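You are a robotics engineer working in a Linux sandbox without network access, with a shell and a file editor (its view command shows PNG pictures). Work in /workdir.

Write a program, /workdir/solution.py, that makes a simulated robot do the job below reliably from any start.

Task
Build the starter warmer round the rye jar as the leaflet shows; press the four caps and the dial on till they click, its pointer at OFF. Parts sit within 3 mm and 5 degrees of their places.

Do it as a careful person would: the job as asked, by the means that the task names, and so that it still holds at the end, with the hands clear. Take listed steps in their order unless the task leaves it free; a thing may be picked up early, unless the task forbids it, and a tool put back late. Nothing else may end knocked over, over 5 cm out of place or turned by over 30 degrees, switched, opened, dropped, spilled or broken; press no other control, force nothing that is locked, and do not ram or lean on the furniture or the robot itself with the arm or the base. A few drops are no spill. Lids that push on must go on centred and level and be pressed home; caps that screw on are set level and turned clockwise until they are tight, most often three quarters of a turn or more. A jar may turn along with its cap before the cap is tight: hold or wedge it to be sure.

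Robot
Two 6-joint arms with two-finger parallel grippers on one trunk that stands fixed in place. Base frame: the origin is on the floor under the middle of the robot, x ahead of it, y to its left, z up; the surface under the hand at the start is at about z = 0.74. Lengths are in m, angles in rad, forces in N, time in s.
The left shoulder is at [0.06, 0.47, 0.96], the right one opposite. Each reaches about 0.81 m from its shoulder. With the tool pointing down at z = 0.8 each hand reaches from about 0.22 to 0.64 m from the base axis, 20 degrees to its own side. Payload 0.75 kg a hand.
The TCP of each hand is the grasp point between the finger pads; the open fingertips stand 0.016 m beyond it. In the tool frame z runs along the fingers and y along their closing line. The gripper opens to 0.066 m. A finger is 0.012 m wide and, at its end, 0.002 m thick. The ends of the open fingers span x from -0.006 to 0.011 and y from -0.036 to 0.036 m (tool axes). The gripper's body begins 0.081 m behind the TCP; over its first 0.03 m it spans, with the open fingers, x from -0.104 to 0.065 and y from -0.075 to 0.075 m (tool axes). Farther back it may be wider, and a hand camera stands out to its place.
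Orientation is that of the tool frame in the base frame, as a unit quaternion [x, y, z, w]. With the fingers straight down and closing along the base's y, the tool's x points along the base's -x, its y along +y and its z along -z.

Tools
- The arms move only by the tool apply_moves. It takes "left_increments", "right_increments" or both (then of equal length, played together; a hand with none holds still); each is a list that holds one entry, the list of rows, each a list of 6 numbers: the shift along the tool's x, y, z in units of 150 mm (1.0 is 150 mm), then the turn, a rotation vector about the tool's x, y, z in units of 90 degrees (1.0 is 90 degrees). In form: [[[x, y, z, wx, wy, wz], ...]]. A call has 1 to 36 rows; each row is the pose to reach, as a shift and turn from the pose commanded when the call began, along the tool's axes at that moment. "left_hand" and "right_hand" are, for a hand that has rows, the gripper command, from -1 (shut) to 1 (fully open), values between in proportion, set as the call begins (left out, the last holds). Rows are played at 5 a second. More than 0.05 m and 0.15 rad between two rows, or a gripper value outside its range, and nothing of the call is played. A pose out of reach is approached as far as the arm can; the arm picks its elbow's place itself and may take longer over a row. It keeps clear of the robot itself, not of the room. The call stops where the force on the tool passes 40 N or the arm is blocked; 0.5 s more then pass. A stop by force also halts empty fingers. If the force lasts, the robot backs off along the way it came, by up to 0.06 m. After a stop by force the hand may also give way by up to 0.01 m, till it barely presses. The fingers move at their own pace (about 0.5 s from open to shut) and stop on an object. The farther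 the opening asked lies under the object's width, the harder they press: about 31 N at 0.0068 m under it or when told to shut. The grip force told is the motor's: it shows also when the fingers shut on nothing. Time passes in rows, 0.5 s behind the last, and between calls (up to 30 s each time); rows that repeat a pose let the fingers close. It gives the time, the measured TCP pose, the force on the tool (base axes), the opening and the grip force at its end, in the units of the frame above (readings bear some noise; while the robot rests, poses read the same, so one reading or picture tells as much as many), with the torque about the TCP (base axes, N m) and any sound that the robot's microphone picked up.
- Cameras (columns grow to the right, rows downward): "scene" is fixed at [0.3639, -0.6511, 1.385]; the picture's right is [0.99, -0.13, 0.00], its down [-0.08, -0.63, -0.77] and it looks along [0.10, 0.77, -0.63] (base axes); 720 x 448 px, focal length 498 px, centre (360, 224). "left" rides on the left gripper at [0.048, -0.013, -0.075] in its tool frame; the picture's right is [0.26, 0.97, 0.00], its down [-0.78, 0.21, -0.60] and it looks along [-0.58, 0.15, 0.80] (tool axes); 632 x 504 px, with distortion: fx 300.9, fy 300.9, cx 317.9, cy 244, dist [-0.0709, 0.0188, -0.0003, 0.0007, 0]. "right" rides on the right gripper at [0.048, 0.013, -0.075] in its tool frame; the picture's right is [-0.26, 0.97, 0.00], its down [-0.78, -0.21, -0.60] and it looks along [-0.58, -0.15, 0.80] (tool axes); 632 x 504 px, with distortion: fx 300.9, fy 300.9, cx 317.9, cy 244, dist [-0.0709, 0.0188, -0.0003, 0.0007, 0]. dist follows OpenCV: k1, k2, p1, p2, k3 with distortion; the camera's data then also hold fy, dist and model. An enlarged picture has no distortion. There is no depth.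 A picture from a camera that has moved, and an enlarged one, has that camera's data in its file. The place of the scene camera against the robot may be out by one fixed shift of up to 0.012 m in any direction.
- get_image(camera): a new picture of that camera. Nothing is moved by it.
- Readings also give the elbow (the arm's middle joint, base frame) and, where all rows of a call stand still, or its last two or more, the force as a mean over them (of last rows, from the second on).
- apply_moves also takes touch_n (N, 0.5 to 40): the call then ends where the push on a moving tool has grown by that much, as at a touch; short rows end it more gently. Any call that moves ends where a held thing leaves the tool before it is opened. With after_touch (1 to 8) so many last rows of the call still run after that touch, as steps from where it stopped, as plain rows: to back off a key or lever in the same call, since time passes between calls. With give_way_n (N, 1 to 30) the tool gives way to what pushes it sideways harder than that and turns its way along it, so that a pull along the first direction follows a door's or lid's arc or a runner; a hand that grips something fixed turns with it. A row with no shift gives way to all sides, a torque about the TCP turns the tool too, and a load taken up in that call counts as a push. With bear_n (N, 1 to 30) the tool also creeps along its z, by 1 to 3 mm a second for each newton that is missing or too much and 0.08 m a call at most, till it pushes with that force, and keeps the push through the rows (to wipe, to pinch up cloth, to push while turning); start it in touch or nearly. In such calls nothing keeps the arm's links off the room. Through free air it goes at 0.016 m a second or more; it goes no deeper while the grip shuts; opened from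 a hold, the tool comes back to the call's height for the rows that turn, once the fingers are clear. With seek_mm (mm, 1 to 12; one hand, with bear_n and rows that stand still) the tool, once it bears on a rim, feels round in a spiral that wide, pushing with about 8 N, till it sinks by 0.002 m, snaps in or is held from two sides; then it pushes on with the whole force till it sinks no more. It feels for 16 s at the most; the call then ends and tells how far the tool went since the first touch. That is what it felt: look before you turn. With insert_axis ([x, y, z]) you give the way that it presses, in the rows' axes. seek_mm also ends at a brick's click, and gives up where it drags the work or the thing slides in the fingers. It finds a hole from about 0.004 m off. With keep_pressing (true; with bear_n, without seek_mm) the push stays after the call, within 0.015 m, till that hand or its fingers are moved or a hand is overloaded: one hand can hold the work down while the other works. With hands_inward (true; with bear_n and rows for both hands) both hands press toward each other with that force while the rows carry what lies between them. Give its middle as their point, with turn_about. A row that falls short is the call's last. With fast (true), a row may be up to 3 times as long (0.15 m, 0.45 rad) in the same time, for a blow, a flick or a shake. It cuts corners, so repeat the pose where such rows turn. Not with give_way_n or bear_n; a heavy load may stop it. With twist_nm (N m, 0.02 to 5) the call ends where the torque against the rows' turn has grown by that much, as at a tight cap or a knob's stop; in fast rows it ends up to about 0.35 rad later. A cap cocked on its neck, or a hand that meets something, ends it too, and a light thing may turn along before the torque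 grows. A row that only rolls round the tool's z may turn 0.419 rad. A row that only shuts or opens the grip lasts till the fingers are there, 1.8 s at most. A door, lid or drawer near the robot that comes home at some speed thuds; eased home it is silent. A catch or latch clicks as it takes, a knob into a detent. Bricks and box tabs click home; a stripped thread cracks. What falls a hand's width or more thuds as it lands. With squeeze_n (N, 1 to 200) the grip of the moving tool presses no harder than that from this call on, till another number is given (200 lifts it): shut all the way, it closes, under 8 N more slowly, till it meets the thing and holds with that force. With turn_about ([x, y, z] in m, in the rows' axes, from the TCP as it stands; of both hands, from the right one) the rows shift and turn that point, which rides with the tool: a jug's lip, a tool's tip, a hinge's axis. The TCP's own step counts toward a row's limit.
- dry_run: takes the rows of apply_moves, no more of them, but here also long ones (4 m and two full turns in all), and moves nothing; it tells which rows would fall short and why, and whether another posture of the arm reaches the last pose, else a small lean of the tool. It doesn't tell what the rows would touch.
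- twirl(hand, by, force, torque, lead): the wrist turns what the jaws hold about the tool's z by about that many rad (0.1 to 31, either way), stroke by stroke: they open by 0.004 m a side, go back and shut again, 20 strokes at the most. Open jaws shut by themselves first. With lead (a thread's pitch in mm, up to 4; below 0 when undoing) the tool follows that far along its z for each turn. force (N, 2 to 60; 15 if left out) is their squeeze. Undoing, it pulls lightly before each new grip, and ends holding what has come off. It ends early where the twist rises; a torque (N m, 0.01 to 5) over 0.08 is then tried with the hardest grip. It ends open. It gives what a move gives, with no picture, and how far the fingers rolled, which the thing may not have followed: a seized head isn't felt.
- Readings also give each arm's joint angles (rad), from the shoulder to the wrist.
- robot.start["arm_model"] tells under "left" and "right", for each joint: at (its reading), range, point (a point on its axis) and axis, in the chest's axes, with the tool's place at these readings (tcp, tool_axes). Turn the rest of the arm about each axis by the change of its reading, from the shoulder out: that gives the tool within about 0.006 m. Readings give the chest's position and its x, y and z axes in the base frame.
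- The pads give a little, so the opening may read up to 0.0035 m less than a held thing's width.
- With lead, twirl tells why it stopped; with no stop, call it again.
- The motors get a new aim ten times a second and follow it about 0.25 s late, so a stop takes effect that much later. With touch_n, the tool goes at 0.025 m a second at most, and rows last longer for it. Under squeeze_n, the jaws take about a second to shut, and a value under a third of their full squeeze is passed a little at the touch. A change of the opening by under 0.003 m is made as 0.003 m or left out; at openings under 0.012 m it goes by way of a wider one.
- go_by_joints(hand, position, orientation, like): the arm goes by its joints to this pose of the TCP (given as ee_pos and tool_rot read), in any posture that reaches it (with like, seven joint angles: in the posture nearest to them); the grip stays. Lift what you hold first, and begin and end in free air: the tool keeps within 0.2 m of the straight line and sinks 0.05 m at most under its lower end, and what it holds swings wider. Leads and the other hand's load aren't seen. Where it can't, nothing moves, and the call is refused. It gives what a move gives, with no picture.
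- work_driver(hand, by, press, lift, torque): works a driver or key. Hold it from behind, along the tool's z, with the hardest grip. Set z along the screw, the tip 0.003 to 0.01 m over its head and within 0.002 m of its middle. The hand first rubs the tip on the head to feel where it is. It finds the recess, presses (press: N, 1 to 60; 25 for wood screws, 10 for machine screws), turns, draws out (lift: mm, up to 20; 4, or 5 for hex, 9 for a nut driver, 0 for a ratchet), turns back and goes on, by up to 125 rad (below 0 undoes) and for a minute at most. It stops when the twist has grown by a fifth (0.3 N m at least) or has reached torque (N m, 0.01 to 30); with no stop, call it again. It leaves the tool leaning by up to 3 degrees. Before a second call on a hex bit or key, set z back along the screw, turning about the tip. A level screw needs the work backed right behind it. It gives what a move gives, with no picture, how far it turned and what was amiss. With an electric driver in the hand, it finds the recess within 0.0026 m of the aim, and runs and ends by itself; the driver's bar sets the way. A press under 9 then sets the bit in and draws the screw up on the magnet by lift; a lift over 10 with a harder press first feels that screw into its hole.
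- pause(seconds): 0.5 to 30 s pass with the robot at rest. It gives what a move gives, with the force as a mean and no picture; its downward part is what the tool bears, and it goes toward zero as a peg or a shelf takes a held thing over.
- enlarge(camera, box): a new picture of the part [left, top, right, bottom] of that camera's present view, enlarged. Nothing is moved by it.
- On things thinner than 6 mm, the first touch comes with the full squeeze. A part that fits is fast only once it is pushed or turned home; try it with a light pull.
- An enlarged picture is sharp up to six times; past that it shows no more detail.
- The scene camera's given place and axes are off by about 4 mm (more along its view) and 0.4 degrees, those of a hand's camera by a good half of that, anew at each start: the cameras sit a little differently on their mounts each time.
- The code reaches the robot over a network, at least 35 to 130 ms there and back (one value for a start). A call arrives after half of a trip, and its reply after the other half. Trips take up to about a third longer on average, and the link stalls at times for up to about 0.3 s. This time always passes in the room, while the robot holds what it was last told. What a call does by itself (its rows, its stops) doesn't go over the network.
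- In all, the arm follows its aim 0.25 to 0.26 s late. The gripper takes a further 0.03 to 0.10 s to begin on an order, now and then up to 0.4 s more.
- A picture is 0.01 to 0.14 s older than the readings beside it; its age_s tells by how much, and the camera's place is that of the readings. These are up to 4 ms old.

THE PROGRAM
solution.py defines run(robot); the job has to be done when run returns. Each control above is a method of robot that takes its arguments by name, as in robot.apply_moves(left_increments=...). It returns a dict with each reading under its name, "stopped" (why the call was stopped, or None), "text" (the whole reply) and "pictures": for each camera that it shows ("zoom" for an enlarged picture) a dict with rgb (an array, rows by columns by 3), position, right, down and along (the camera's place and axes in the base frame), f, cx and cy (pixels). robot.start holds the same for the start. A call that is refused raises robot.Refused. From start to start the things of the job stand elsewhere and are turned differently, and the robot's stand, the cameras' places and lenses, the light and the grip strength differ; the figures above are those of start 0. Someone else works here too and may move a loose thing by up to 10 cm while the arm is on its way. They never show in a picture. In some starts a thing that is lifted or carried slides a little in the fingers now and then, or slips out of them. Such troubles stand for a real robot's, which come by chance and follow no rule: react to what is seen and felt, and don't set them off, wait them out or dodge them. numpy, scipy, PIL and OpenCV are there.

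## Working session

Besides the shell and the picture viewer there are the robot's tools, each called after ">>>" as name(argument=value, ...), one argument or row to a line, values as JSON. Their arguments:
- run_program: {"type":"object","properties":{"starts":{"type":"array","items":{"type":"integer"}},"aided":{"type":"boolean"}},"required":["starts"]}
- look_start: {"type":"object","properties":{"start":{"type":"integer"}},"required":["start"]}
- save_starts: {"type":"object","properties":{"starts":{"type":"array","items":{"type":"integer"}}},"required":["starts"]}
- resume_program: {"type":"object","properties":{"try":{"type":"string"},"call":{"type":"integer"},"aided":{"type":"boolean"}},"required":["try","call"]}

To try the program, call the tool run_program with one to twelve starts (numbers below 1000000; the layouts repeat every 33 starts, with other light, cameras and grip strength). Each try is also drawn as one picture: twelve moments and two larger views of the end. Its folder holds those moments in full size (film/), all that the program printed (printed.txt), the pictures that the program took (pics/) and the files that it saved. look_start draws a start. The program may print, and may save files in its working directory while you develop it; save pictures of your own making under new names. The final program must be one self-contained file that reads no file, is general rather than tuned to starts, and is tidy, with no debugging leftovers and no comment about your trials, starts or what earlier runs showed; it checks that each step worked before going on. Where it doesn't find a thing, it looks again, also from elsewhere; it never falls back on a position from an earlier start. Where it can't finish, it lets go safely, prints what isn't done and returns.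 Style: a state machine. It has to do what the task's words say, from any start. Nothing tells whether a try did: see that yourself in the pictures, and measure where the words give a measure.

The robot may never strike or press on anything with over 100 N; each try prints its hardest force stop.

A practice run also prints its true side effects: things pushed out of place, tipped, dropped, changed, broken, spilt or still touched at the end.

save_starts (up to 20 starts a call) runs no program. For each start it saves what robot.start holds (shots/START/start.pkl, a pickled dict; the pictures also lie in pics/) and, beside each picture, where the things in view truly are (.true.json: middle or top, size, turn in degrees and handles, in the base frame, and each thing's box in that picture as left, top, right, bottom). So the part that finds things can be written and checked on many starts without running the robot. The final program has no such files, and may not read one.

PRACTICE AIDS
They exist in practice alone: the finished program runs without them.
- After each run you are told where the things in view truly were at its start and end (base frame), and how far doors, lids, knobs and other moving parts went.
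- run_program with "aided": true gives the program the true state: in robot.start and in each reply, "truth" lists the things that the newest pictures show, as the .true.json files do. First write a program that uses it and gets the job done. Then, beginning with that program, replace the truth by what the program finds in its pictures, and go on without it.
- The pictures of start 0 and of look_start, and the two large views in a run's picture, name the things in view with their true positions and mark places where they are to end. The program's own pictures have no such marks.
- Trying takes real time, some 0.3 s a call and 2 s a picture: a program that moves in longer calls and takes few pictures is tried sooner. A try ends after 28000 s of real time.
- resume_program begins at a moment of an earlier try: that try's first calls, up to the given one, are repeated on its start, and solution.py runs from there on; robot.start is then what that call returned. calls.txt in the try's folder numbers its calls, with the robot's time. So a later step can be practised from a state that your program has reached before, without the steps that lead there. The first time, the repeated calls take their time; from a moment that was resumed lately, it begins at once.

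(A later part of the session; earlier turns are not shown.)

```bash
cd /workdir && cat src/g_hands.py src/h_job.py
```

```text
# ---------------------------------------------------------------- handling

# Where a part is aimed, in millimetres off its seat, at each try to get it in.
TRIES = ((0, 0), (0, 0), (2, 0), (-1, 1.7), (-1, -1.7))
STANDING = (0.005, 0.005, 0.0015, 0.004, 0.004, 0.05)  # how far from its expected pose a thing on the table may show


class Hands:
    """Picks parts up and puts them down, each time guided by the hand's own camera."""

    def __init__(self, bench):
        self.bench, self.robot = bench, bench.robot

    # ---- looking from close by

    def sight(self, arm, thing):
        """Measures a thing from close by; returns its pose as this posture of the arm shows it.

        Of a part in a rack, the rack tells where its foot is and its own top how it leans.
        """
        bench, rack = self.bench, self.bench.carrier(thing)
        view = bench.picture(arm, np.vstack([solid.corners for solid in thing.bodies()]), 0.015)
        if not isinstance(rack, Rack):
            return self.accept(thing, search(view, thing.outline, thing.frame, STANDING, bench.screens(thing)))
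        slot = inverse(rack.frame) @ thing.frame
        stand = self.accept(rack, search(view, rack.outline, rack.frame, STANDING, bench.screens(rack)))
        return self.accept(thing, search(view, above(thing.outline, thing.crown), stand @ slot, thing.stance, bench.screens(thing)))

    def accept(self, thing, found):
        self.robot.note("sight", thing.name, untwist(inverse(thing.frame) @ found.frame) * 1e3, round(found.support, 2), found.count)
        if found.support < thing.sure or found.count < 12:
            raise Lost(thing, "is not where it was")
        thing.move(level(found.frame, thing.frame[2, 3]))
        return found.frame

    def sight_load(self, arm, view):
        """Measures how the part lies in the fingers, in which it may have slid down."""
        part, fingers = arm.load, view.fingers
        if not arm.has_hold():
            raise Setback(f"the {part.name} is no longer between the fingers")
        view.fingers = [] if part.flush else fingers
        found = search(view, joined((part.outline, inverse(arm.hold), ())), view.tool, part.play, lift=-0.008)
        view.fingers = fingers
        self.robot.note("hold", untwist(inverse(view.tool) @ found.frame) * 1e3, round(found.support, 2), found.count)
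        if found.support > 0.35:
            arm.hold = arm.hold @ inverse(found.frame) @ view.tool
        part.frame = view.tool @ inverse(arm.hold)

    def sight_assembly(self, view, without):
        """Measures the base by the marks on it that matter most and show well; returns its pose as this picture shows it."""
        bench, base = self.bench, self.bench.base
        inward = inverse(base.frame)
        for kinds in ((Frame,), (Base, Post), (Base, Post, Frame, Jar)):
            marks = [part for part in [base] + base.riders if isinstance(part, kinds) and part is not without]
            outline = joined(*[(mark.outline, inward @ mark.frame, [solid.at(inward) for solid in bench.screens(mark)]) for mark in marks])
            found = search(view, outline, base.frame, [0.003, 0.003, 0.0015, 0.003, 0.003, 0.008])
            if found.count >= 25 and found.support >= 0.35:
                self.robot.note("base", untwist(inward @ found.frame) * 1e3, round(found.support, 2), found.count, len(kinds))
                base.move(level(found.frame, BASE_TOP))
                return found.frame
        self.robot.note("base unseen", round(found.support, 2), found.count)
        if found.sought > 70:
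            raise Lost(base, "is not where it was")
        return base.frame

    # ---- taking

    def grasp(self, arm, part, hold):
        """Shuts the fingers on a part, looking at it on the way down and once more before they close."""
        self.bench.travel(arm, arm.solve(part.frame @ standing_off(type(part), hold)), part.opening())
        seen = self.sight(arm, part)
        arm.shift(seen @ standing_off(type(part), hold) @ flat(z=0.006))
        arm.shift(level(seen) @ hold @ flat(z=-0.014), stride=0.01)
        if arm.glide(level(seen) @ hold, np.zeros(3), gate=0.007) > 0.003:
            raise Lost(part, "is in the way of the fingers")
        astray = untwist(inverse(level(self.sight(arm, part)) @ hold) @ arm.tool)
        if np.hypot(*astray[:2]) > 0.004:
            raise Setback(f"the fingers are not round the middle of the {part.name}")
        arm.grip(0)
        self.robot.note("grip", astray * 1e3, arm.opening * 1e3)
        if abs(arm.opening - part.width + 0.001) > 0.004 or arm.opening < 0.0007:
            raise Lost(part, "is not between the fingers")
        arm.load, arm.hold = part, hold @ twist(astray * [1, 0, 1, 0, 1, 0])

    def lift(self, arm, height):
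        """Takes the held part straight up, and out of what it stood in."""
        arm.shift(raised(arm.tool, height), stride=0.008)
        self.bench.lifted(arm.load)

    def let_go(self, arm):
        part = arm.load
        arm.grip(part.opening())
        arm.load = None
        arm.shift(arm.tool @ inverse(arm.hold) @ standing_off(type(part), arm.hold), stride=0.01)

    def withdraw(self, arm):
        """Draws an empty hand back from among the things."""
        if clearance(arm.bulk(arm.joints, hand_balls(WIDEST)), self.bench.obstacles()) < 0.015:
            arm.grip(min(arm.opening + 0.008, WIDEST))
            path = [arm.drawn_in(arm.tool @ flat(z=-back)) for back in np.arange(1, 7) * 0.01]
            arm.pursue([joints for joints in path if joints is not None] or [arm.joints])

    # ---- putting

    def poise(self, arm, rim):
        """Brings the held part in line with a pose, a little above it."""
        height = max((arm.tool @ inverse(arm.hold))[2, 3] - rim[2, 3], 0.014)
        arm.shift(raised(rim, height) @ arm.hold, stride=0.005)
        arm.glide(raised(rim, 0.008) @ arm.hold, inverse(arm.hold)[:3, 3])

    def lower(self, arm, target, rise, past=0.002):
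        """Eases the held part down to a pose, the last of the way inside something; returns how far it falls short."""
        return arm.glide(raised(target, -past) @ arm.hold, inverse(arm.hold)[:3, 3], gate=rise + past + 0.001) - past

    def set_down(self, arm, target):
        """Stands the held part on the table or in its rack, and lets go."""
        part, rise = arm.load, (RACK_TOP - RACK_FLOOR) * arm.load.racked
        self.bench.travel(arm, arm.solve(raised(target, rise + HOVER) @ arm.hold))
        self.sight_load(arm, self.bench.picture(arm))
        for offset in TRIES:
            self.poise(arm, raised(target, rise))
            if self.lower(arm, target @ flat(*np.multiply(offset, MM)), rise) < 0.005:
                part.frame = level(arm.tool @ inverse(arm.hold), part.floor)
                return self.let_go(arm)
        raise Setback(f"the {part.name} does not go down")

    def enter(self, arm, seat, target):
        """Lowers the held part into a seat that guides it, feeling for the way where it lands on a rim; tells whether it is in."""
        short = self.lower(arm, target, seat.rise)
        for _ in range(2):
            if short > seat.slack and not arm.clicked and arm.load.sturdy:
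                arm.seek()
                short = (arm.tool @ inverse(arm.hold))[2, 3] - target[2, 3]
                self.robot.note("seek", untwist(inverse(target) @ arm.tool @ inverse(arm.hold)) * 1e3)
                if short > seat.rise - 0.002:
                    break
        self.robot.note("down", short * 1e3, arm.force)
        return short < seat.slack or arm.clicked

    def land(self, arm, target):
        """Lowers the held part on a seat that does not guide it; tells whether it stands well there."""
        return self.lower(arm, target, 0.0, past=0.0) < 0.003 and apart(arm.tool @ inverse(arm.hold), target) < 0.0013

    def insert(self, arm, seat, place):
        """Carries the held part over its seat and puts it in, looking at both before each try."""
        part, bench = arm.load, self.bench
        bench.travel(arm, arm.solve(raised(bench.base.frame @ place, seat.rise + HOVER) @ arm.hold))
        for offset in (None,) + TRIES:
            view = bench.picture(arm)
            self.sight_load(arm, view)
            target = self.sight_assembly(view, part) @ place
            if offset:
                if self.enter(arm, seat, target @ flat(*np.multiply(offset, MM))) if seat.rise else self.land(arm, target):
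                    part.frame = bench.base.frame @ place
                    return
                depth = target[2, 3] + seat.rise - (arm.tool @ inverse(arm.hold))[2, 3]
                arm.shift(raised(arm.tool, 0.004 + max(depth, 0)), stride=0.008)
            self.poise(arm, raised(target, seat.rise))
        raise Setback(f"the {part.name} does not go into its place")

    def press(self, arm):
        """Presses the held part down as hard as the grip allows, unless it has clicked already, and eases off."""
        if not arm.clicked:
            arm.bear(10, 15)
        arm.grip(None)

    def push(self, arm, part):
        """Presses a part that has just been let go harder, with the shut fingertips on its top."""
        start, heights = arm.tool, carry(arm.tool, PAD)[:, 2]
        tip = PAD[heights < heights.min() + 0.0005].mean(0)
        goal = flat(*carry(self.sight(arm, part), part.height * UP) - carry(start, tip)) @ start
        arm.grip(0)
        arm.shift(raised(goal, 0.009), stride=0.006)
        arm.glide(raised(goal, -0.003), tip, gate=0.007)
        arm.bear(10, 15, 20, 25, 30)
        arm.shift(start, stride=0.006, touching=True)
        arm.grip(part.opening())

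    def misfit(self, arm, seat):
        """Measures a part that has been let go; returns its shift and turn from its seat."""
        part, bench = seat.part, self.bench
        place = inverse(bench.base.frame) @ part.frame
        base = self.sight_assembly(bench.picture(arm), part)
        view = bench.picture(arm, np.vstack([solid.corners for solid in part.bodies()]), 0.015)
        outline = above(part.outline, part.crown)
        found = search(view, outline, part.turned(base @ place, [view]), part.stray, bench.screens(part), lift=0.008)
        error = untwist(level(inverse(base @ seat.place) @ found.frame))
        error[3], error[5] = lean_of(found.frame), wrap(error[5], seat.period) if seat.period else 0
        self.robot.note("check", error * 1e3, round(found.support, 2), found.count)
        if found.support < 0.35:
            raise Lost(part, "is not in its place")
        part.frame = bench.base.frame @ level(inverse(base) @ found.frame)
        return error

    # ---- dragging

    def drag(self, drag):
        """Slides the base, or a rack, over the table leg by leg; the hand turns as the base is seen to turn."""
        arm, thing, bench = drag.arm, drag.thing, self.bench
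        self.grasp(arm, drag.handle, drag.hold)
        inward = inverse(thing.frame) @ drag.handle.frame @ drag.hold
        pivot, astray = flat(*carry(inward, drag.handle.pinch(drag.hold))), 0.0
        for step in drag.path:
            arm.shift(step @ pivot @ flat(yaw=astray) @ inverse(pivot) @ inward, stride=0.006, touching=True)
            thing.move(level(arm.tool @ inverse(inward), thing.floor))
            if thing is bench.base:
                view = bench.picture(arm)
                guesses = [thing.frame @ pivot @ flat(yaw=yaw) @ inverse(pivot) for yaw in (0, -0.08, 0.08)]
                found = max((fit([view], Base.outline, guess, [0.005, 0.005, 0.002, 0.01, 0.01, 0.1], COARSE) for guess in guesses),
                            key=lambda found: found.count)
                if found.support > 0.5:
                    thing.move(level(found.frame, BASE_TOP))
                    astray = wrap(yaw_of(thing.frame) - yaw_of(step))
                    astray -= np.clip(2 * astray, -0.06, 0.06)
                self.robot.note("drag", untwist(inverse(step) @ thing.frame) * 1e3, round(found.support, 2), arm.force, arm.opening * 1e3)
            if not arm.has_hold() or abs(astray) > 0.2:
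                raise Lost(thing, "does not follow the hand")
        self.let_go(arm)


# ---------------------------------------------------------------- the job

MOST_SETBACKS = 14
MOST_DRAGS = 9
MOST_ASIDES = 20
EASY = 4.0  # the cost up to which a direct way is taken without a thought of handing the part on


class Job:
    """The state machine. Each state does one thing and returns the next state."""

    def __init__(self, robot):
        self.robot, self.bench = robot, Bench(robot)
        self.hands, self.steps = Hands(self.bench), leaflet_steps()
        self.seat = self.plan = None  # the seat being filled, and the way being taken
        self.origin = None  # where the part in the hand came from: its pose and what it stood in
        self.drags, self.asides = 0, 0  # how many drags there were, and how many parts were put aside
        self.stuck = []  # the parts not to be put aside any more
        self.trouble, self.setbacks = None, 0

    def run(self, state):
        while state:
            self.robot.state(self, state)
            try:
                state = state()
            except (Setback, self.robot.Refused) as trouble:
                print(f"Setback: {trouble}.")
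                self.trouble, self.setbacks = trouble, self.setbacks + 1
                state = self.recover if self.setbacks <= MOST_SETBACKS else self.finish

    def seats(self):
        return [seat for step in self.steps for seat in step]

    # ---- getting ready

    def calibrate(self):
        bench = self.bench
        for arm in (bench.right, bench.left):
            bench.learn_wood(arm, bench.overview(arm, [(0.42, 0.05 * arm.side)]))
        bench.search_base()
        bench.calibrate(len(BASE_POSTURES))
        return self.survey

    def survey(self):
        """Finds all things; while some are missing, it looks from further places."""
        bench, views = self.bench, []
        for shift in ((0, 0), (0.06, 0.07), (-0.05, -0.08)):
            for arm in bench.arms:
                new = bench.overview(arm, np.add(SURVEY_SPOTS[arm.name], shift))
                bench.learn_wood(arm, new)
                views += new
            missing = bench.take_stock(views)
            if not missing:
                return self.arrange
        raise Setback("not found: " + ", ".join(missing))

    def arrange(self):
        """Step 1: stands the racks and the base where the hands can work, with what is in the way put aside."""
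        bench, self.seat = self.bench, None
        for thing in bench.all(PostRack) + bench.all(PaneRack) + [bench.base]:
            self.plan = self.drags < MOST_DRAGS and plan_drag(bench, thing, self.stuck)
            if self.plan and not self.plan.in_the_way:
                return self.drag
            if self.plan:
                part, path = self.plan.in_the_way[0], self.plan.path
                swept = [solid.at(step) for step in path for solid in thing.solids]
                self.plan = plan_aside(bench, part, swept, path[-1] if thing is bench.base else bench.base.frame)
                self.stuck += [] if self.plan else [part]
                return self.pick if self.plan else self.arrange
        return self.clear

    def drag(self):
        self.drags += 1
        self.hands.drag(self.plan)
        return self.arrange

    def clear(self):
        """Moves away what the walls would shut in, and measures the base anew if it has moved."""
        bench = self.bench
        if apart(bench.base.frame, bench.stands[-1]) > 0.01:
            bench.calibrate(4)
        for part in bench.all((Frame, Cap, Lid)):
            if part not in self.stuck and apart(part.frame, bench.base.frame) < 0.2 and shut_in(bench, part):
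                self.plan = plan_aside(bench, part, [], bench.base.frame)
                self.stuck.append(part)
                if self.plan:
                    return self.pick
        return self.choose

    # ---- one part after the other

    def choose(self):
        """Takes up the leaflet's next step: its farthest seat first, with the part that is easiest to bring."""
        bench = self.bench
        step = next((step for step in self.steps if not all(seat.done for seat in step)), None)
        if step is None:
            return self.finish
        seats = sorted((seat for seat in step if not seat.done),
                       key=lambda seat: (not seat.part, -reaches(bench, (bench.base.frame @ seat.place)[:, 3])[0]))
        for seat in seats:
            parts = [seat.part] if seat.part else [part for part in bench.all(seat.kind) if part not in bench.base.riders]
            self.seat, self.plan = seat, best_plan(bench, parts, seat.targets(bench.base.frame), seat)
            if not (seat.kind.racked or seat.part or self.plan and self.plan.cost < EASY):
                relay = plan_relay(bench, parts, seat, self.plan.cost - 2 if self.plan else np.inf)
                if relay:
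                    self.seat, self.plan = None, relay
            if self.plan:
                return self.reseat if seat.part else self.pick
        self.seat, self.plan = None, plan_access(bench, parts)
        if self.plan:
            return self.pick
        raise Lost(parts[0], "cannot be brought to its place")

    def pick(self):
        arm, part = self.plan.arm, self.plan.part
        self.asides += not self.seat
        if self.asides > MOST_ASIDES:
            return self.finish
        self.hands.grasp(arm, part, self.plan.hold)
        self.origin = part.frame, self.bench.carrier(part)
        self.hands.lift(arm, part.lift)
        return self.insert if self.seat else self.put_aside

    def put_aside(self):
        self.hands.set_down(self.plan.arm, self.plan.target)
        return self.choose if self.bench.base.riders else self.arrange

    def insert(self):
        arm, seat, base = self.plan.arm, self.seat, self.bench.base
        turn = yaw_of(inverse(base.frame @ seat.place) @ self.plan.target)
        arm.clicked = False
        self.hands.insert(arm, seat, seat.place @ flat(yaw=turn - (wrap(turn, seat.period) if seat.period else 0)))
        seat.part = arm.load
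        base.riders.append(seat.part)
        return self.press if seat.kind.clicks else self.release

    def press(self):
        self.hands.press(self.plan.arm)
        return self.release

    def release(self):
        self.hands.let_go(self.plan.arm)
        self.seat.clicked = self.seat.kind.clicks and self.plan.arm.clicked
        return self.check

    def check(self):
        """Looks at how a part sits; of a cap that has clicked and not come off again, that tells enough."""
        seat, base = self.seat, self.bench.base
        if seat.period or not seat.clicked:
            x, y, z, lean, _, turn = self.hands.misfit(self.plan.arm, seat)
            astray = np.hypot(x, y) > seat.kind.leeway or z > max(seat.slack, seat.kind.leeway) or lean > 3.5 * DEG
            if abs(turn) > 3 * DEG or astray and not seat.clicked:
                raise Setback(f"the {seat.kind.name} does not sit right")
            if seat.kind.clicks and not seat.clicked:
                return self.push
        seat.done = True
        seat.part.frame = base.frame @ seat.place @ flat(yaw=yaw_of(inverse(base.frame @ seat.place) @ seat.part.frame))
        return self.choose

    def push(self):
        arm, seat = self.plan.arm, self.seat
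        self.hands.push(arm, seat.part)
        seat.clicked = arm.clicked
        if not seat.clicked:
            raise Setback(f"the {seat.kind.name} has not clicked")
        return self.check

    def reseat(self):
        """Takes hold of a part that does not sit right: to turn and press it, or to lift it and put it in anew."""
        arm, seat, part = self.plan.arm, self.seat, self.seat.part
        self.hands.grasp(arm, part, self.plan.hold)
        arm.clicked = seat.clicked
        if not part.clicks or not seat.clicked and apart(part.frame, self.bench.base.frame @ seat.place) > 0.0025:
            seat.part = None
            self.hands.lift(arm, seat.rise + 0.008)
            return self.insert
        if seat.period:
            turn = yaw_of(inverse(part.frame) @ self.bench.base.frame @ seat.place)
            arm.shift(arm.tool @ inverse(arm.hold) @ flat(yaw=turn) @ arm.hold)
        return self.press

    # ---- when something has gone wrong, and at the end

    def free_hands(self):
        """Puts back what a hand holds and draws both hands clear; returns a part that has slipped out, if any."""
        bench, fallen = self.bench, None
        for arm in bench.arms:
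            part = arm.load
            if part and not arm.has_hold():
                arm.load = None
                if not isinstance(self.plan, Drag):
                    fallen, part.frame = part, level(arm.tool @ inverse(arm.hold), part.floor)
                    bench.lifted(part)
            elif part and (part is bench.base or bench.carrier(part)):
                self.hands.let_go(arm)
            elif part:
                self.hands.set_down(arm, self.origin[0])
                if self.origin[1]:
                    self.origin[1].riders.append(part)
            self.hands.withdraw(arm)
        return fallen

    def recover(self):
        """Frees the hands and looks for what is lost; what slipped out over its rack or its seat is sought there first."""
        bench, seat = self.bench, self.seat
        fallen = self.free_hands()
        if not bench.clutter:
            return self.calibrate
        if fallen and seat and apart(fallen.frame, bench.base.frame @ seat.place) < 0.01:
            seat.part, fallen.frame = fallen, level(fallen.frame, (bench.base.frame @ seat.place)[2, 3])
            bench.base.riders.append(fallen)
            self.plan.arm.grip(fallen.opening())
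            return self.check
        lost = fallen or getattr(self.trouble, "thing", None)
        if fallen and fallen.racked and apart(fallen.frame, self.origin[0]) < 0.01:
            fallen.frame = self.origin[0]
            self.origin[1].riders.append(fallen)
        elif lost:
            for seat in self.seats():
                if seat.part is lost:
                    seat.part, seat.done = None, False
                    bench.lifted(lost)
            bench.relocate(bench.carrier(lost) or lost)
        return self.choose if bench.base.riders else self.arrange

    def finish(self):
        """Leaves the hands empty and clear, and tells what is not done."""
        for action in [self.free_hands] + [lambda arm=arm: self.bench.park(arm) for arm in self.bench.arms]:
            try:
                action()
            except (Setback, self.robot.Refused) as trouble:
                print(f"While clearing the hands: {trouble}.")
        left = [seat.kind.name for seat in self.seats() if not seat.done]
        print("Not done: " + ", ".join(left) + "." if left else "The warmer is built.")


def run(robot):
    job = Job(robot)
    job.run(job.calibrate)
```

```bash
cd /workdir && cat src/a_head.py src/b_arm.py
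```

```text
"""Builds the starter warmer round the rye jar, in the leaflet's order.

Lengths are in metres and angles in radians. A pose is a 4 x 4 matrix in the robot's base frame.
"""
import itertools
import re
from dataclasses import dataclass
from functools import lru_cache

import cv2
import numpy as np
from scipy.optimize import least_squares
from scipy.spatial import ConvexHull
from scipy.spatial.transform import Rotation

cv2.setNumThreads(1)

MM = 0.001
DEG = np.pi / 180
UP = np.array([0.0, 0.0, 1.0])
TABLE = 0.74


class Setback(Exception):
    """A step did not work; the state machine decides whether to try it again."""


class Lost(Setback):
    """A thing is not where it was taken to be."""

    def __init__(self, thing, how):
        super().__init__(f"the {thing.name} {how}")
        self.thing = thing


# ---------------------------------------------------------------- poses

def rot(vector):
    return cv2.Rodrigues(np.asarray(vector, float))[0]


def rotvec(matrix):
    return Rotation.from_matrix(matrix).as_rotvec()


def pose(turn=np.eye(3), place=(0, 0, 0)):
    result = np.eye(4)
    result[:3, :3], result[:3, 3] = turn, place
    return result


def flat(x=0.0, y=0.0, z=0.0, yaw=0.0):
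    return pose(rot([0, 0, yaw]), (x, y, z))


def inverse(frame):
    return pose(frame[:3, :3].T, -frame[:3, :3].T @ frame[:3, 3])


def twist(six):
    return pose(rot(six[3:]), six[:3])


def untwist(frame):
    return np.r_[frame[:3, 3], rotvec(frame[:3, :3])]


def carry(frame, points):
    return np.asarray(points) @ frame[:3, :3].T + frame[:3, 3]


def raised(frame, height):
    return flat(z=height) @ frame


def yaw_of(frame):
    return np.arctan2(frame[1, 0] - frame[0, 1], frame[0, 0] + frame[1, 1])


def level(frame, z=None):
    """A pose without its lean, at its own height or another."""
    return flat(*frame[:2, 3], frame[2, 3] if z is None else z, yaw_of(frame))


def lean_of(frame):
    return np.arccos(np.clip(frame[2, 2], -1, 1))


def wrap(angle, period=2 * np.pi):
    return (angle + period / 2) % period - period / 2


def unit(vectors):
    return vectors / (np.linalg.norm(vectors, axis=-1, keepdims=True) + 1e-12)


def apart(a, b):
    """Distance between two poses, seen from above."""
    return np.linalg.norm(a[:2, 3] - b[:2, 3])


def pointing_down(place, yaw, tilt=0.0):
    """Tool pose whose camera faces along yaw; tilt swings the fingers that way too."""
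    return pose(rot([0, 0, yaw]) @ np.diag([-1.0, 1.0, -1.0]) @ rot([0, -tilt, 0]), place)


# ---------------------------------------------------------------- solids

class Solid:
    """A convex body that can stand in the way of the hand or of a line of sight."""

    def __init__(self, corners):
        self.corners = np.asarray(corners, float)
        self.planes = np.unique(ConvexHull(self.corners).equations.round(7), axis=0)

    def at(self, frame):
        moved = object.__new__(Solid)
        normals = self.planes[:, :3] @ frame[:3, :3].T
        moved.corners = carry(frame, self.corners)
        moved.planes = np.c_[normals, self.planes[:, 3] - normals @ frame[:3, 3]]
        return moved

    def gap(self, points):
        """How far each point lies outside, at the least."""
        return (points @ self.planes[:, :3].T + self.planes[:, 3]).max(-1)

    def skin(self, spacing=0.008):
        """Points over its surface."""
        triangles = self.corners[ConvexHull(self.corners).simplices]
        count = int(np.linalg.norm(np.ptp(self.corners, axis=0)) / spacing) + 1
        shares = np.array([(a, b, count - a - b) for a in range(count + 1) for b in range(count + 1 - a)]) / count
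        points = (shares @ triangles).reshape(-1, 3)
        return np.vstack([self.corners, points[np.unique((points / spacing).round(), axis=0, return_index=True)[1]]])

    def hides(self, eye, points, margin):
        normals, start = self.planes[:, :3], self.planes[:, :3] @ eye + self.planes[:, 3] - margin
        rate = (points - eye) @ normals.T
        cross = -start / np.where(abs(rate) < 1e-12, 1e-12, rate)
        enter = np.where(rate < 0, cross, 0).max(-1)
        leave = np.where(rate >= 0, cross, 1).min(-1)
        return np.maximum(enter, 0) < np.minimum(leave, 1)


class Shape:
    """A convex body as a camera sees it against its background."""

    def __init__(self, corners):
        hull = ConvexHull(corners)
        pairs = np.array([(face, other, *np.delete(hull.simplices[face], k)) for face, others in enumerate(hull.neighbors)
                          for k, other in enumerate(others) if other > face])
        self.planes, self.ends, self.middle = hull.equations[pairs[:, :2]], corners[pairs[:, 2:]], corners.mean(0)

    def silhouette(self, eye, spacing=0.002, graze=0.0):
        """Rows of point and tangent along the rim, with the body on the left, less the faces that the eye grazes."""
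        facing = self.planes @ np.r_[eye, 1] > graze
        ends = self.ends[facing[:, 0] != facing[:, 1]]
        backward = (np.cross(ends[:, 1] - ends[:, 0], self.middle - ends[:, 0]) * (eye - ends[:, 0])).sum(1) < 0
        ends[backward] = ends[backward, ::-1]
        return np.vstack([np.zeros((0, 6))] + [segment(a, b, max(1, round(np.linalg.norm(b - a) / spacing))) for a, b in ends])


def block(x0, x1, y0, y1, z0, z1):
    return Solid([(x, y, z) for x in (x0, x1) for y in (y0, y1) for z in (z0, z1)])


def slab(half_x, half_y, z0, z1):
    return block(-half_x, half_x, -half_y, half_y, z0, z1)


def lathe(*profile, facets=48):
    """The corners of a round body, from pairs of radius and height."""
    return np.vstack([arc(radius, z, facets)[:, :3] for radius, z in profile])


def drum(radius, z0, z1):
    return Solid(lathe((radius, z0), (radius, z1), facets=16))


def segment(start, end, count):
    """Rows of point and tangent along a line."""
    start, end = np.array(start, float), np.array(end, float)
    shares = (np.arange(count)[:, None] + 0.5) / count
    return np.c_[start + shares * (end - start), np.tile(unit(end - start), (count, 1))]


def rectangle(x0, x1, y0, y1, z, trim, spacing):
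    """Rows along the sides of a level rectangle without its corners, anticlockwise from above."""
    sides = (((x0 + trim, y0), (x1 - trim, y0)), ((x1, y0 + trim), (x1, y1 - trim)),
             ((x1 - trim, y1), (x0 + trim, y1)), ((x0, y1 - trim), (x0, y0 + trim)))
    return np.vstack([segment((*a, z), (*b, z), max(2, round(np.hypot(*np.subtract(a, b)) / spacing)))
                      for a, b in sides])


def square(half, z, trim, spacing, x=0.0, y=0.0):
    return rectangle(x - half, x + half, y - half, y + half, z, trim, spacing)


def arc(radius, z, count=48, x=0.0, y=0.0):
    """Rows round a level circle, anticlockwise from above."""
    turns = 2 * np.pi * (np.arange(count) + 0.5) / count
    cos, sin = np.cos(turns), np.sin(turns)
    return np.c_[x + radius * cos, y + radius * sin, np.full(count, z), -sin, cos, np.zeros(count)]


# ---------------------------------------------------------------- arms

UPPER_ARM = np.array([0.05955, 0.0, 0.3])
FOREARM = 0.3
HAND = 0.1998
FINGERTIP = 0.016
WIDEST = 0.066
LOWEST_JOINTS = np.array([-2.9, -1.6, 0.45, -2.6, 0.3, -2.9])
HIGHEST_JOINTS = np.array([2.9, 1.19, 2.9, 2.6, 2.1, 2.9])
ROW_SHIFT, ROW_TURN, MOST_ROWS = 0.045, 0.14, 36
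STIFFNESS = np.array([43, 265, 227, 78, 37, 10])  # of the joints, in N m per radian
FRICTION = 2.5  # the upward force, in newtons, that a hand reads as it sinks freely
TOUCH = 5.0  # the rise in force, in newtons, that tells of a touch
ERRORS = np.array([0.012] * 3 + [0.05] * 3 + [0.002] * 3 + [0.004] * 3 + [0.003, 0.003, 0.0015, 0.005, 0.005])
PAD = np.array([(x, 0, z) for z in np.linspace(-0.016, FINGERTIP, 33) for x in np.linspace(-0.002, 0.009, 12)])


def finger(sign, opening):
    """One finger in the tool frame, as rings of (z, x from, x to, thickness)."""
    rings = ((FINGERTIP, -0.003, 0.009, 0.002), (-0.016, -0.007, 0.018, 0.012), (-0.052, -0.013, 0.03, 0.02),
             (-0.081, -0.016, 0.03, 0.024))
    return np.array([(x, sign * (opening / 2 + y), z) for z, x0, x1, thick in rings for x in (x0, x1)
                     for y in (0, thick)])


@lru_cache(maxsize=None)
def hand_balls(opening):
    """The fingers, the gripper's body, its camera and the wrist as balls (x, y, z, radius) in the tool frame."""
    fingers = []
    for sign in (-1, 1):
        rings = finger(sign, opening).reshape(-1, 4, 3)
        rings = np.concatenate([rings, (rings[:, :2] + rings[:, 2:]) / 2], 1)
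        fingers += [near + share * (far - near) for near, far in zip(rings, rings[1:]) for share in np.arange(5) / 5]
    body = [(x, y, -0.089) for x in np.linspace(-0.04, 0.04, 7) for y in np.linspace(-0.069, 0.069, 11)]
    bracket = [(x, y, -0.095) for x in np.linspace(-0.098, -0.055, 4) for y in np.linspace(-0.026, 0.026, 5)]
    camera = [(x, y, z) for x, z in ((0.042, -0.074), (0.059, -0.084), (0.059, -0.1), (0.059, -0.116))
              for y in np.linspace(-0.026, 0.026, 5)]
    wrist = [(x, y, z) for z in np.linspace(-0.125, -0.225, 6) for x in (-0.025, 0.025) for y in (-0.025, 0.025)]
    return np.vstack([balls(np.vstack(fingers), 0), balls(body + bracket + camera, 0.011), balls(wrist, 0.025)])


def balls(centres, radius):
    return np.c_[centres, np.full(len(centres), radius)]


class Arm:
    """One arm: its kinematics with the encoder errors taken out, and moves that allow for its friction."""

    def __init__(self, robot, name):
        self.robot, self.name = robot, name
        self.side = side = 1 if name == "left" else -1
        self.shoulder = np.array([0.06, 0.47 * side, 0.96])
        self.axes = np.array([[0, 0, -side], [0, 1, 0], [0, 1, 0], [0, 0, -side], [0, 1, 0], [0, 0, -side]], float)
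        self.links = np.array([self.shoulder, (0, 0, 0), UPPER_ARM, (0, 0, FOREARM), (0, 0, 0), (0, 0, 0)])
        lens = [[0.2561 * side, 0.9666, 0], [-0.7757, 0.2055 * side, -0.5966], [-0.5768, 0.1528 * side, 0.8025]]
        self.drawn_mount = pose(rot(rotvec(np.transpose(lens))), (0.0478, -0.0128 * side, -0.0747))
        self.correct(np.zeros(len(ERRORS)))
        # A joint starts to move once its aim leads its reading by more than this band.
        self.band = np.array([[-1.8, -28, -4, 3 * side - 1.5, -8, -2.5], [1.8, 6, 10, 3 * side + 1.5, 0, 2.5]]) / 1000
        self.load, self.hold = None, None  # what it holds, and the tool's pose in that thing's frame
        self.clicked = False  # whether the last sound was of something snapping home
        self.wood = WOOD  # how this arm's camera shows the table
        self.read(robot.start)
        self.aim = self.joints  # what the joints were last told

    def correct(self, errors):
        """Takes on estimates of the encoder offsets and of how the camera and the shoulder are seated."""
        self.errors, self.offsets = errors, errors[:6]
        self.mount = self.drawn_mount @ twist(errors[6:12])
        self.root = flat(*self.shoulder) @ twist(np.r_[errors[12:], 0]) @ flat(*-self.shoulder)

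    def chain(self, joints):
        frame, frames = np.eye(4), []
        for axis, link, angle in zip(self.axes, self.links, joints):
            frame = frame @ pose(rot(axis * angle), link)
            frames.append(frame)
        return np.array(frames), frame @ flat(z=HAND)

    def forward(self, joints):
        return self.chain(joints)[1]

    def jacobian(self, joints):
        frames, tool = self.chain(joints)
        axes = np.einsum("nij,nj->ni", frames[:, :3, :3], self.axes)
        return np.r_[np.cross(axes, tool[:3, 3] - frames[:, :3, 3]).T, axes.T]

    def solve(self, tool):
        """The joint readings that put the tool truly at this pose, or None where it is out of reach."""
        tool = inverse(self.root) @ tool
        wrist = tool[:3, 3] - HAND * tool[:3, 2] - self.shoulder
        upper, crook = np.linalg.norm(UPPER_ARM), np.arctan2(UPPER_ARM[0], UPPER_ARM[2])
        cosine = (wrist @ wrist - upper ** 2 - FOREARM ** 2) / (2 * upper * FOREARM)
        if abs(cosine) > 1:
            return None
        bend, bearing = np.arccos(cosine), np.arctan2(wrist[1], wrist[0])
        lift = np.arctan2(np.hypot(*wrist[:2]), wrist[2]) - np.arctan2(FOREARM * np.sin(bend), upper + FOREARM * cosine)
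        rest = (rot([0, 0, bearing]) @ rot([0, lift + bend, 0])).T @ tool[:3, :3]
        joints = np.array([-self.side * bearing, lift - crook, bend + crook,
                           -self.side * np.arctan2(rest[1, 2], rest[0, 2]), np.arccos(np.clip(rest[2, 2], -1, 1)),
                           -self.side * np.arctan2(rest[2, 1], -rest[2, 0])]) - self.offsets
        return joints if (joints > LOWEST_JOINTS).all() and (joints < HIGHEST_JOINTS).all() else None

    def drawn_in(self, tool, most=0.3):
        """Joint readings for the nearest pose toward the shoulder that is within reach, or None."""
        inward = unit(self.shoulder[:2] - tool[:2, 3])
        for distance in np.arange(0, most, 0.004):
            joints = self.solve(flat(*inward * distance) @ tool)
            if joints is not None:
                return joints

    def bulk(self, joints, hand):
        """Where the hand's balls, and those of the forearm, lie at these readings."""
        frames, tool = self.chain(joints + self.offsets)
        forearm = np.linspace(frames[2, :3, 3], frames[3, :3, 3], 12)
        return np.vstack([balls(carry(self.root @ tool, hand[:, :3]), hand[:, 3]), balls(carry(self.root, forearm), 0.04)])

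    def read(self, reply):
        """Takes in a reply. The joint angles are coarse, so the finer tool pose corrects them."""
        coarse = np.delete(reply[self.name + "_joint angles"], 2)
        tool, slope = self.forward(coarse), self.jacobian(coarse)
        turn = Rotation.from_quat(reply[self.name + "_tool_rot"]).as_matrix()
        miss = np.r_[reply[self.name + "_ee_pos"] - tool[:3, 3], rotvec(turn @ tool[:3, :3].T)]
        noise = np.diag([0.1] * 3 + [0.7] * 3) ** 2 / 0.6 ** 2
        self.joints = coarse + slope.T @ np.linalg.solve(slope @ slope.T + noise, miss)
        self.opening = reply[self.name + "_opening"]
        self.force = np.array(reply[self.name + "_wrist_force"])

    def tool_at(self, joints):
        return self.root @ self.forward(joints + self.offsets)

    @property
    def tool(self):
        return self.tool_at(self.joints)

    def bearing(self, place):
        return np.arctan2(place[1] - self.shoulder[1], place[0] - self.shoulder[0])

    def play(self, aims, opening=None, touching=False, **options):
        """Plays rows given as joint aims. In free air, the joints that slid tell where the aim truly lies."""
        start, before = self.aim, self.joints
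        origin = inverse(self.forward(start))
        units = np.array([0.15] * 3 + [np.pi / 2] * 3)
        options[self.name + "_increments"] = [[(untwist(origin @ self.forward(aim)) / units).tolist() for aim in aims]]
        if opening is not None:
            options[self.name + "_hand"] = float(np.clip(2 * opening / WIDEST - 1, -1, 1))
        reply = self.robot.apply_moves(**options)
        self.read(reply)
        for sound in re.findall(r"\b(snap|click|pop)", " ".join(re.findall("heard.*", reply["text"]))):
            self.clicked = sound != "pop"
        self.aim = self.joints if reply["stopped"] else aims[-1]
        if "out of reach" in reply["text"]:
            self.aim = self.joints + np.clip(self.aim - self.joints, *self.band)
        if not touching:
            lead = self.aim - self.joints
            last_leg = np.sign(aims[-1] - ([start] + list(aims))[-min(len(aims) + 1, 6)])
            slid = ((self.joints - before) * last_leg > 0.01) & (not reply["stopped"])
            self.aim = self.aim + 0.6 * (np.where(slid, self.edge(last_leg), np.clip(lead, *self.band)) - lead)
        return reply

    def edge(self, way):
        """The leads at which the joints are about to move, each one way (1), the other (-1) or not at all (0)."""
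        return self.band.mean(0) + way * (self.band[1] - self.band[0]) / 2

    def aims_along(self, path):
        """Joint aims that make the readings follow a path, with each joint's dead band taken up."""
        aims, previous, lead = [], self.joints, np.clip(self.aim - self.joints, *self.band)
        for joints in path:
            share = np.clip((joints - previous) / 0.001, -1, 1)
            share = np.where(abs(share) < 0.3, 0, share)
            lead = lead + abs(share) * (self.edge(np.sign(share)) - lead)
            aims.append(joints + lead)
            previous = joints
        return aims

    def drive(self, aims, rest=0, **options):
        """Plays joint aims, cut into rows and calls of lawful size; a stop ends it and is left to the caller."""
        rows, previous = [], self.aim
        for aim in aims:
            steps = np.array([self.jacobian(joints) @ (aim - previous) for joints in np.linspace(previous, aim, 4)])
            count = int((np.linalg.norm(steps.reshape(-1, 2, 3), axis=2) / [ROW_SHIFT, ROW_TURN]).max()) + 1
            rows += [previous + (aim - previous) * (k + 1) / count for k in range(count)]
            previous = aim
        rows += rows[-1:] * rest
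        for first in range(0, len(rows), MOST_ROWS):
            reply = self.play(rows[first:first + MOST_ROWS], **options)
            if reply["stopped"]:
                break
        return reply

    def line(self, start, goal, stride=0.035):
        """Joint readings along a straight line between two tool poses, or None where it leaves the reach."""
        shift, turn = goal[:3, 3] - start[:3, 3], rotvec(goal[:3, :3] @ start[:3, :3].T)
        count = int(max(np.linalg.norm(shift) / stride, np.linalg.norm(turn) / 0.12)) + 1
        path = [self.solve(pose(rot(turn * k / count) @ start[:3, :3], start[:3, 3] + shift * k / count))
                for k in range(1, count + 1)]
        if any(joints is None for joints in path) or (abs(np.diff(path, axis=0)) > 1).any():
            return None
        return path

    def shift(self, goal, stride=0.035, **options):
        """Takes the tool along a straight line."""
        path = self.line(self.tool, goal, stride)
        if path is None or abs(path[0] - self.joints).max() > 1:
            raise Setback(f"the {self.name} arm cannot reach {goal[:3, 3].round(3)}")
        self.pursue(path, **options)

    def pursue(self, path, **options):
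        """Goes along a path of joint readings on which nothing should stop it."""
        stopped = self.drive(self.aims_along(path), **options)["stopped"]
        if stopped:
            raise Setback(f"the {self.name} arm was stopped: {stopped}")

    def glide(self, goal, point, gate=0.0, step=0.002):
        """Eases a point of the tool down to its goal, steering it sideways; it lingers at the gate's height till in line.

        Returns how far it ends over the goal: it stops higher where it bears on something.
        """
        lead = np.clip(self.aim - self.joints, *self.band)
        unloaded, behind, waits = max(self.force[2], FRICTION), 0.0, 0
        miss = carry(self.tool, point) - carry(goal, point)
        while miss[2] > 0.0005 and behind < 0.009 and self.force[2] < unloaded + TOUCH:
            inside = miss[2] < gate - 0.006
            pace = 0.5 if gate and abs(miss[2] - gate) < 0.003 else 1 + (inside and miss[2] > 0.01)
            down = min(step * pace, miss[2] + 0.0005)
            if 0 < miss[2] - gate < 2 * step and np.hypot(*miss[:2]) > 0.0007 and waits < 6:
                down, waits = 0.0003, waits + 1
            here, lower = self.solve(raised(goal, miss[2])), self.solve(raised(goal, miss[2] - down))
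            if here is None or lower is None:
                raise Setback(f"the {self.name} arm cannot reach {goal[:3, 3].round(3)}")
            slope = self.jacobian(self.joints + self.offsets)
            slope = slope[:3] + np.cross(slope[3:].T, self.tool[:3, :3] @ point).T
            move = lower - here
            move[[0, 4]] -= (0.05 if inside else 0.5) * np.linalg.solve(slope[:2, [0, 4]], np.clip(miss[:2], -0.004, 0.004))
            way = np.sign(move) * (abs(move) > 0.0004)
            taken_up = np.where(way * (self.edge(0.6 * way) - lead) > 0, self.edge(0.6 * way) - lead, 0)
            lead = lead + taken_up
            stopped = self.drive([self.aim + taken_up + move], touching=True)["stopped"]
            before, miss = miss, carry(self.tool, point) - carry(goal, point)
            behind = np.inf if stopped else max(0.0, 0.8 * behind + down - (before[2] - miss[2]))
            self.robot.note("glide", miss * 1e3, self.force)
        return miss[2]

    def bear(self, *forces):
        """Presses straight down with each of some forces in turn, till something clicks."""
        anchor, levers = self.joints, -self.jacobian(self.joints + self.offsets)[2]
        for force in forces:
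            aim = anchor + self.edge(np.clip(force * levers, -1, 1)) + force * levers / STIFFNESS
            stopped = self.drive(np.linspace(self.aim, aim, 4)[1:], touching=True)["stopped"]
            self.robot.note("bear", force, self.force, (self.tool[:3, 3] - self.tool_at(anchor)[:3, 3]) * 1e3)
            if stopped or self.clicked:
                break

    def seek(self):
        """Bears down lightly and feels round till the held part sinks into its place, or is held from two sides."""
        self.play([self.aim], touching=True, bear_n=8, seek_mm=4, insert_axis=(-self.tool[2, :3]).tolist())
        self.grip(None)

    def grip(self, opening):
        """Opens or shuts the fingers, or leaves them, while the joints rest in the middle of their dead bands."""
        self.drive([self.joints + self.edge(0)], rest=3, opening=opening, touching=True)

    def has_hold(self):
        """Whether its load is still between the fingers."""
        return self.opening > max(self.load.width - 0.006, 0.0007)

    def looking(self, eye, target, yaw):
        """Tool pose that shows the target above the fingers, from a camera at eye that faces along yaw."""
        sight = self.mount[:3, :3] @ unit(np.array([0.0, -0.42, 1.0]))
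        level, wanted = pointing_down((0, 0, 0), yaw)[:3, :3], unit(np.subtract(target, eye))
        axis = np.cross(level @ sight, wanted)
        turn = rot(unit(axis) * np.arctan2(np.linalg.norm(axis), wanted @ level @ sight)) @ level
        return pose(turn, eye - turn @ self.mount[:3, 3])
```

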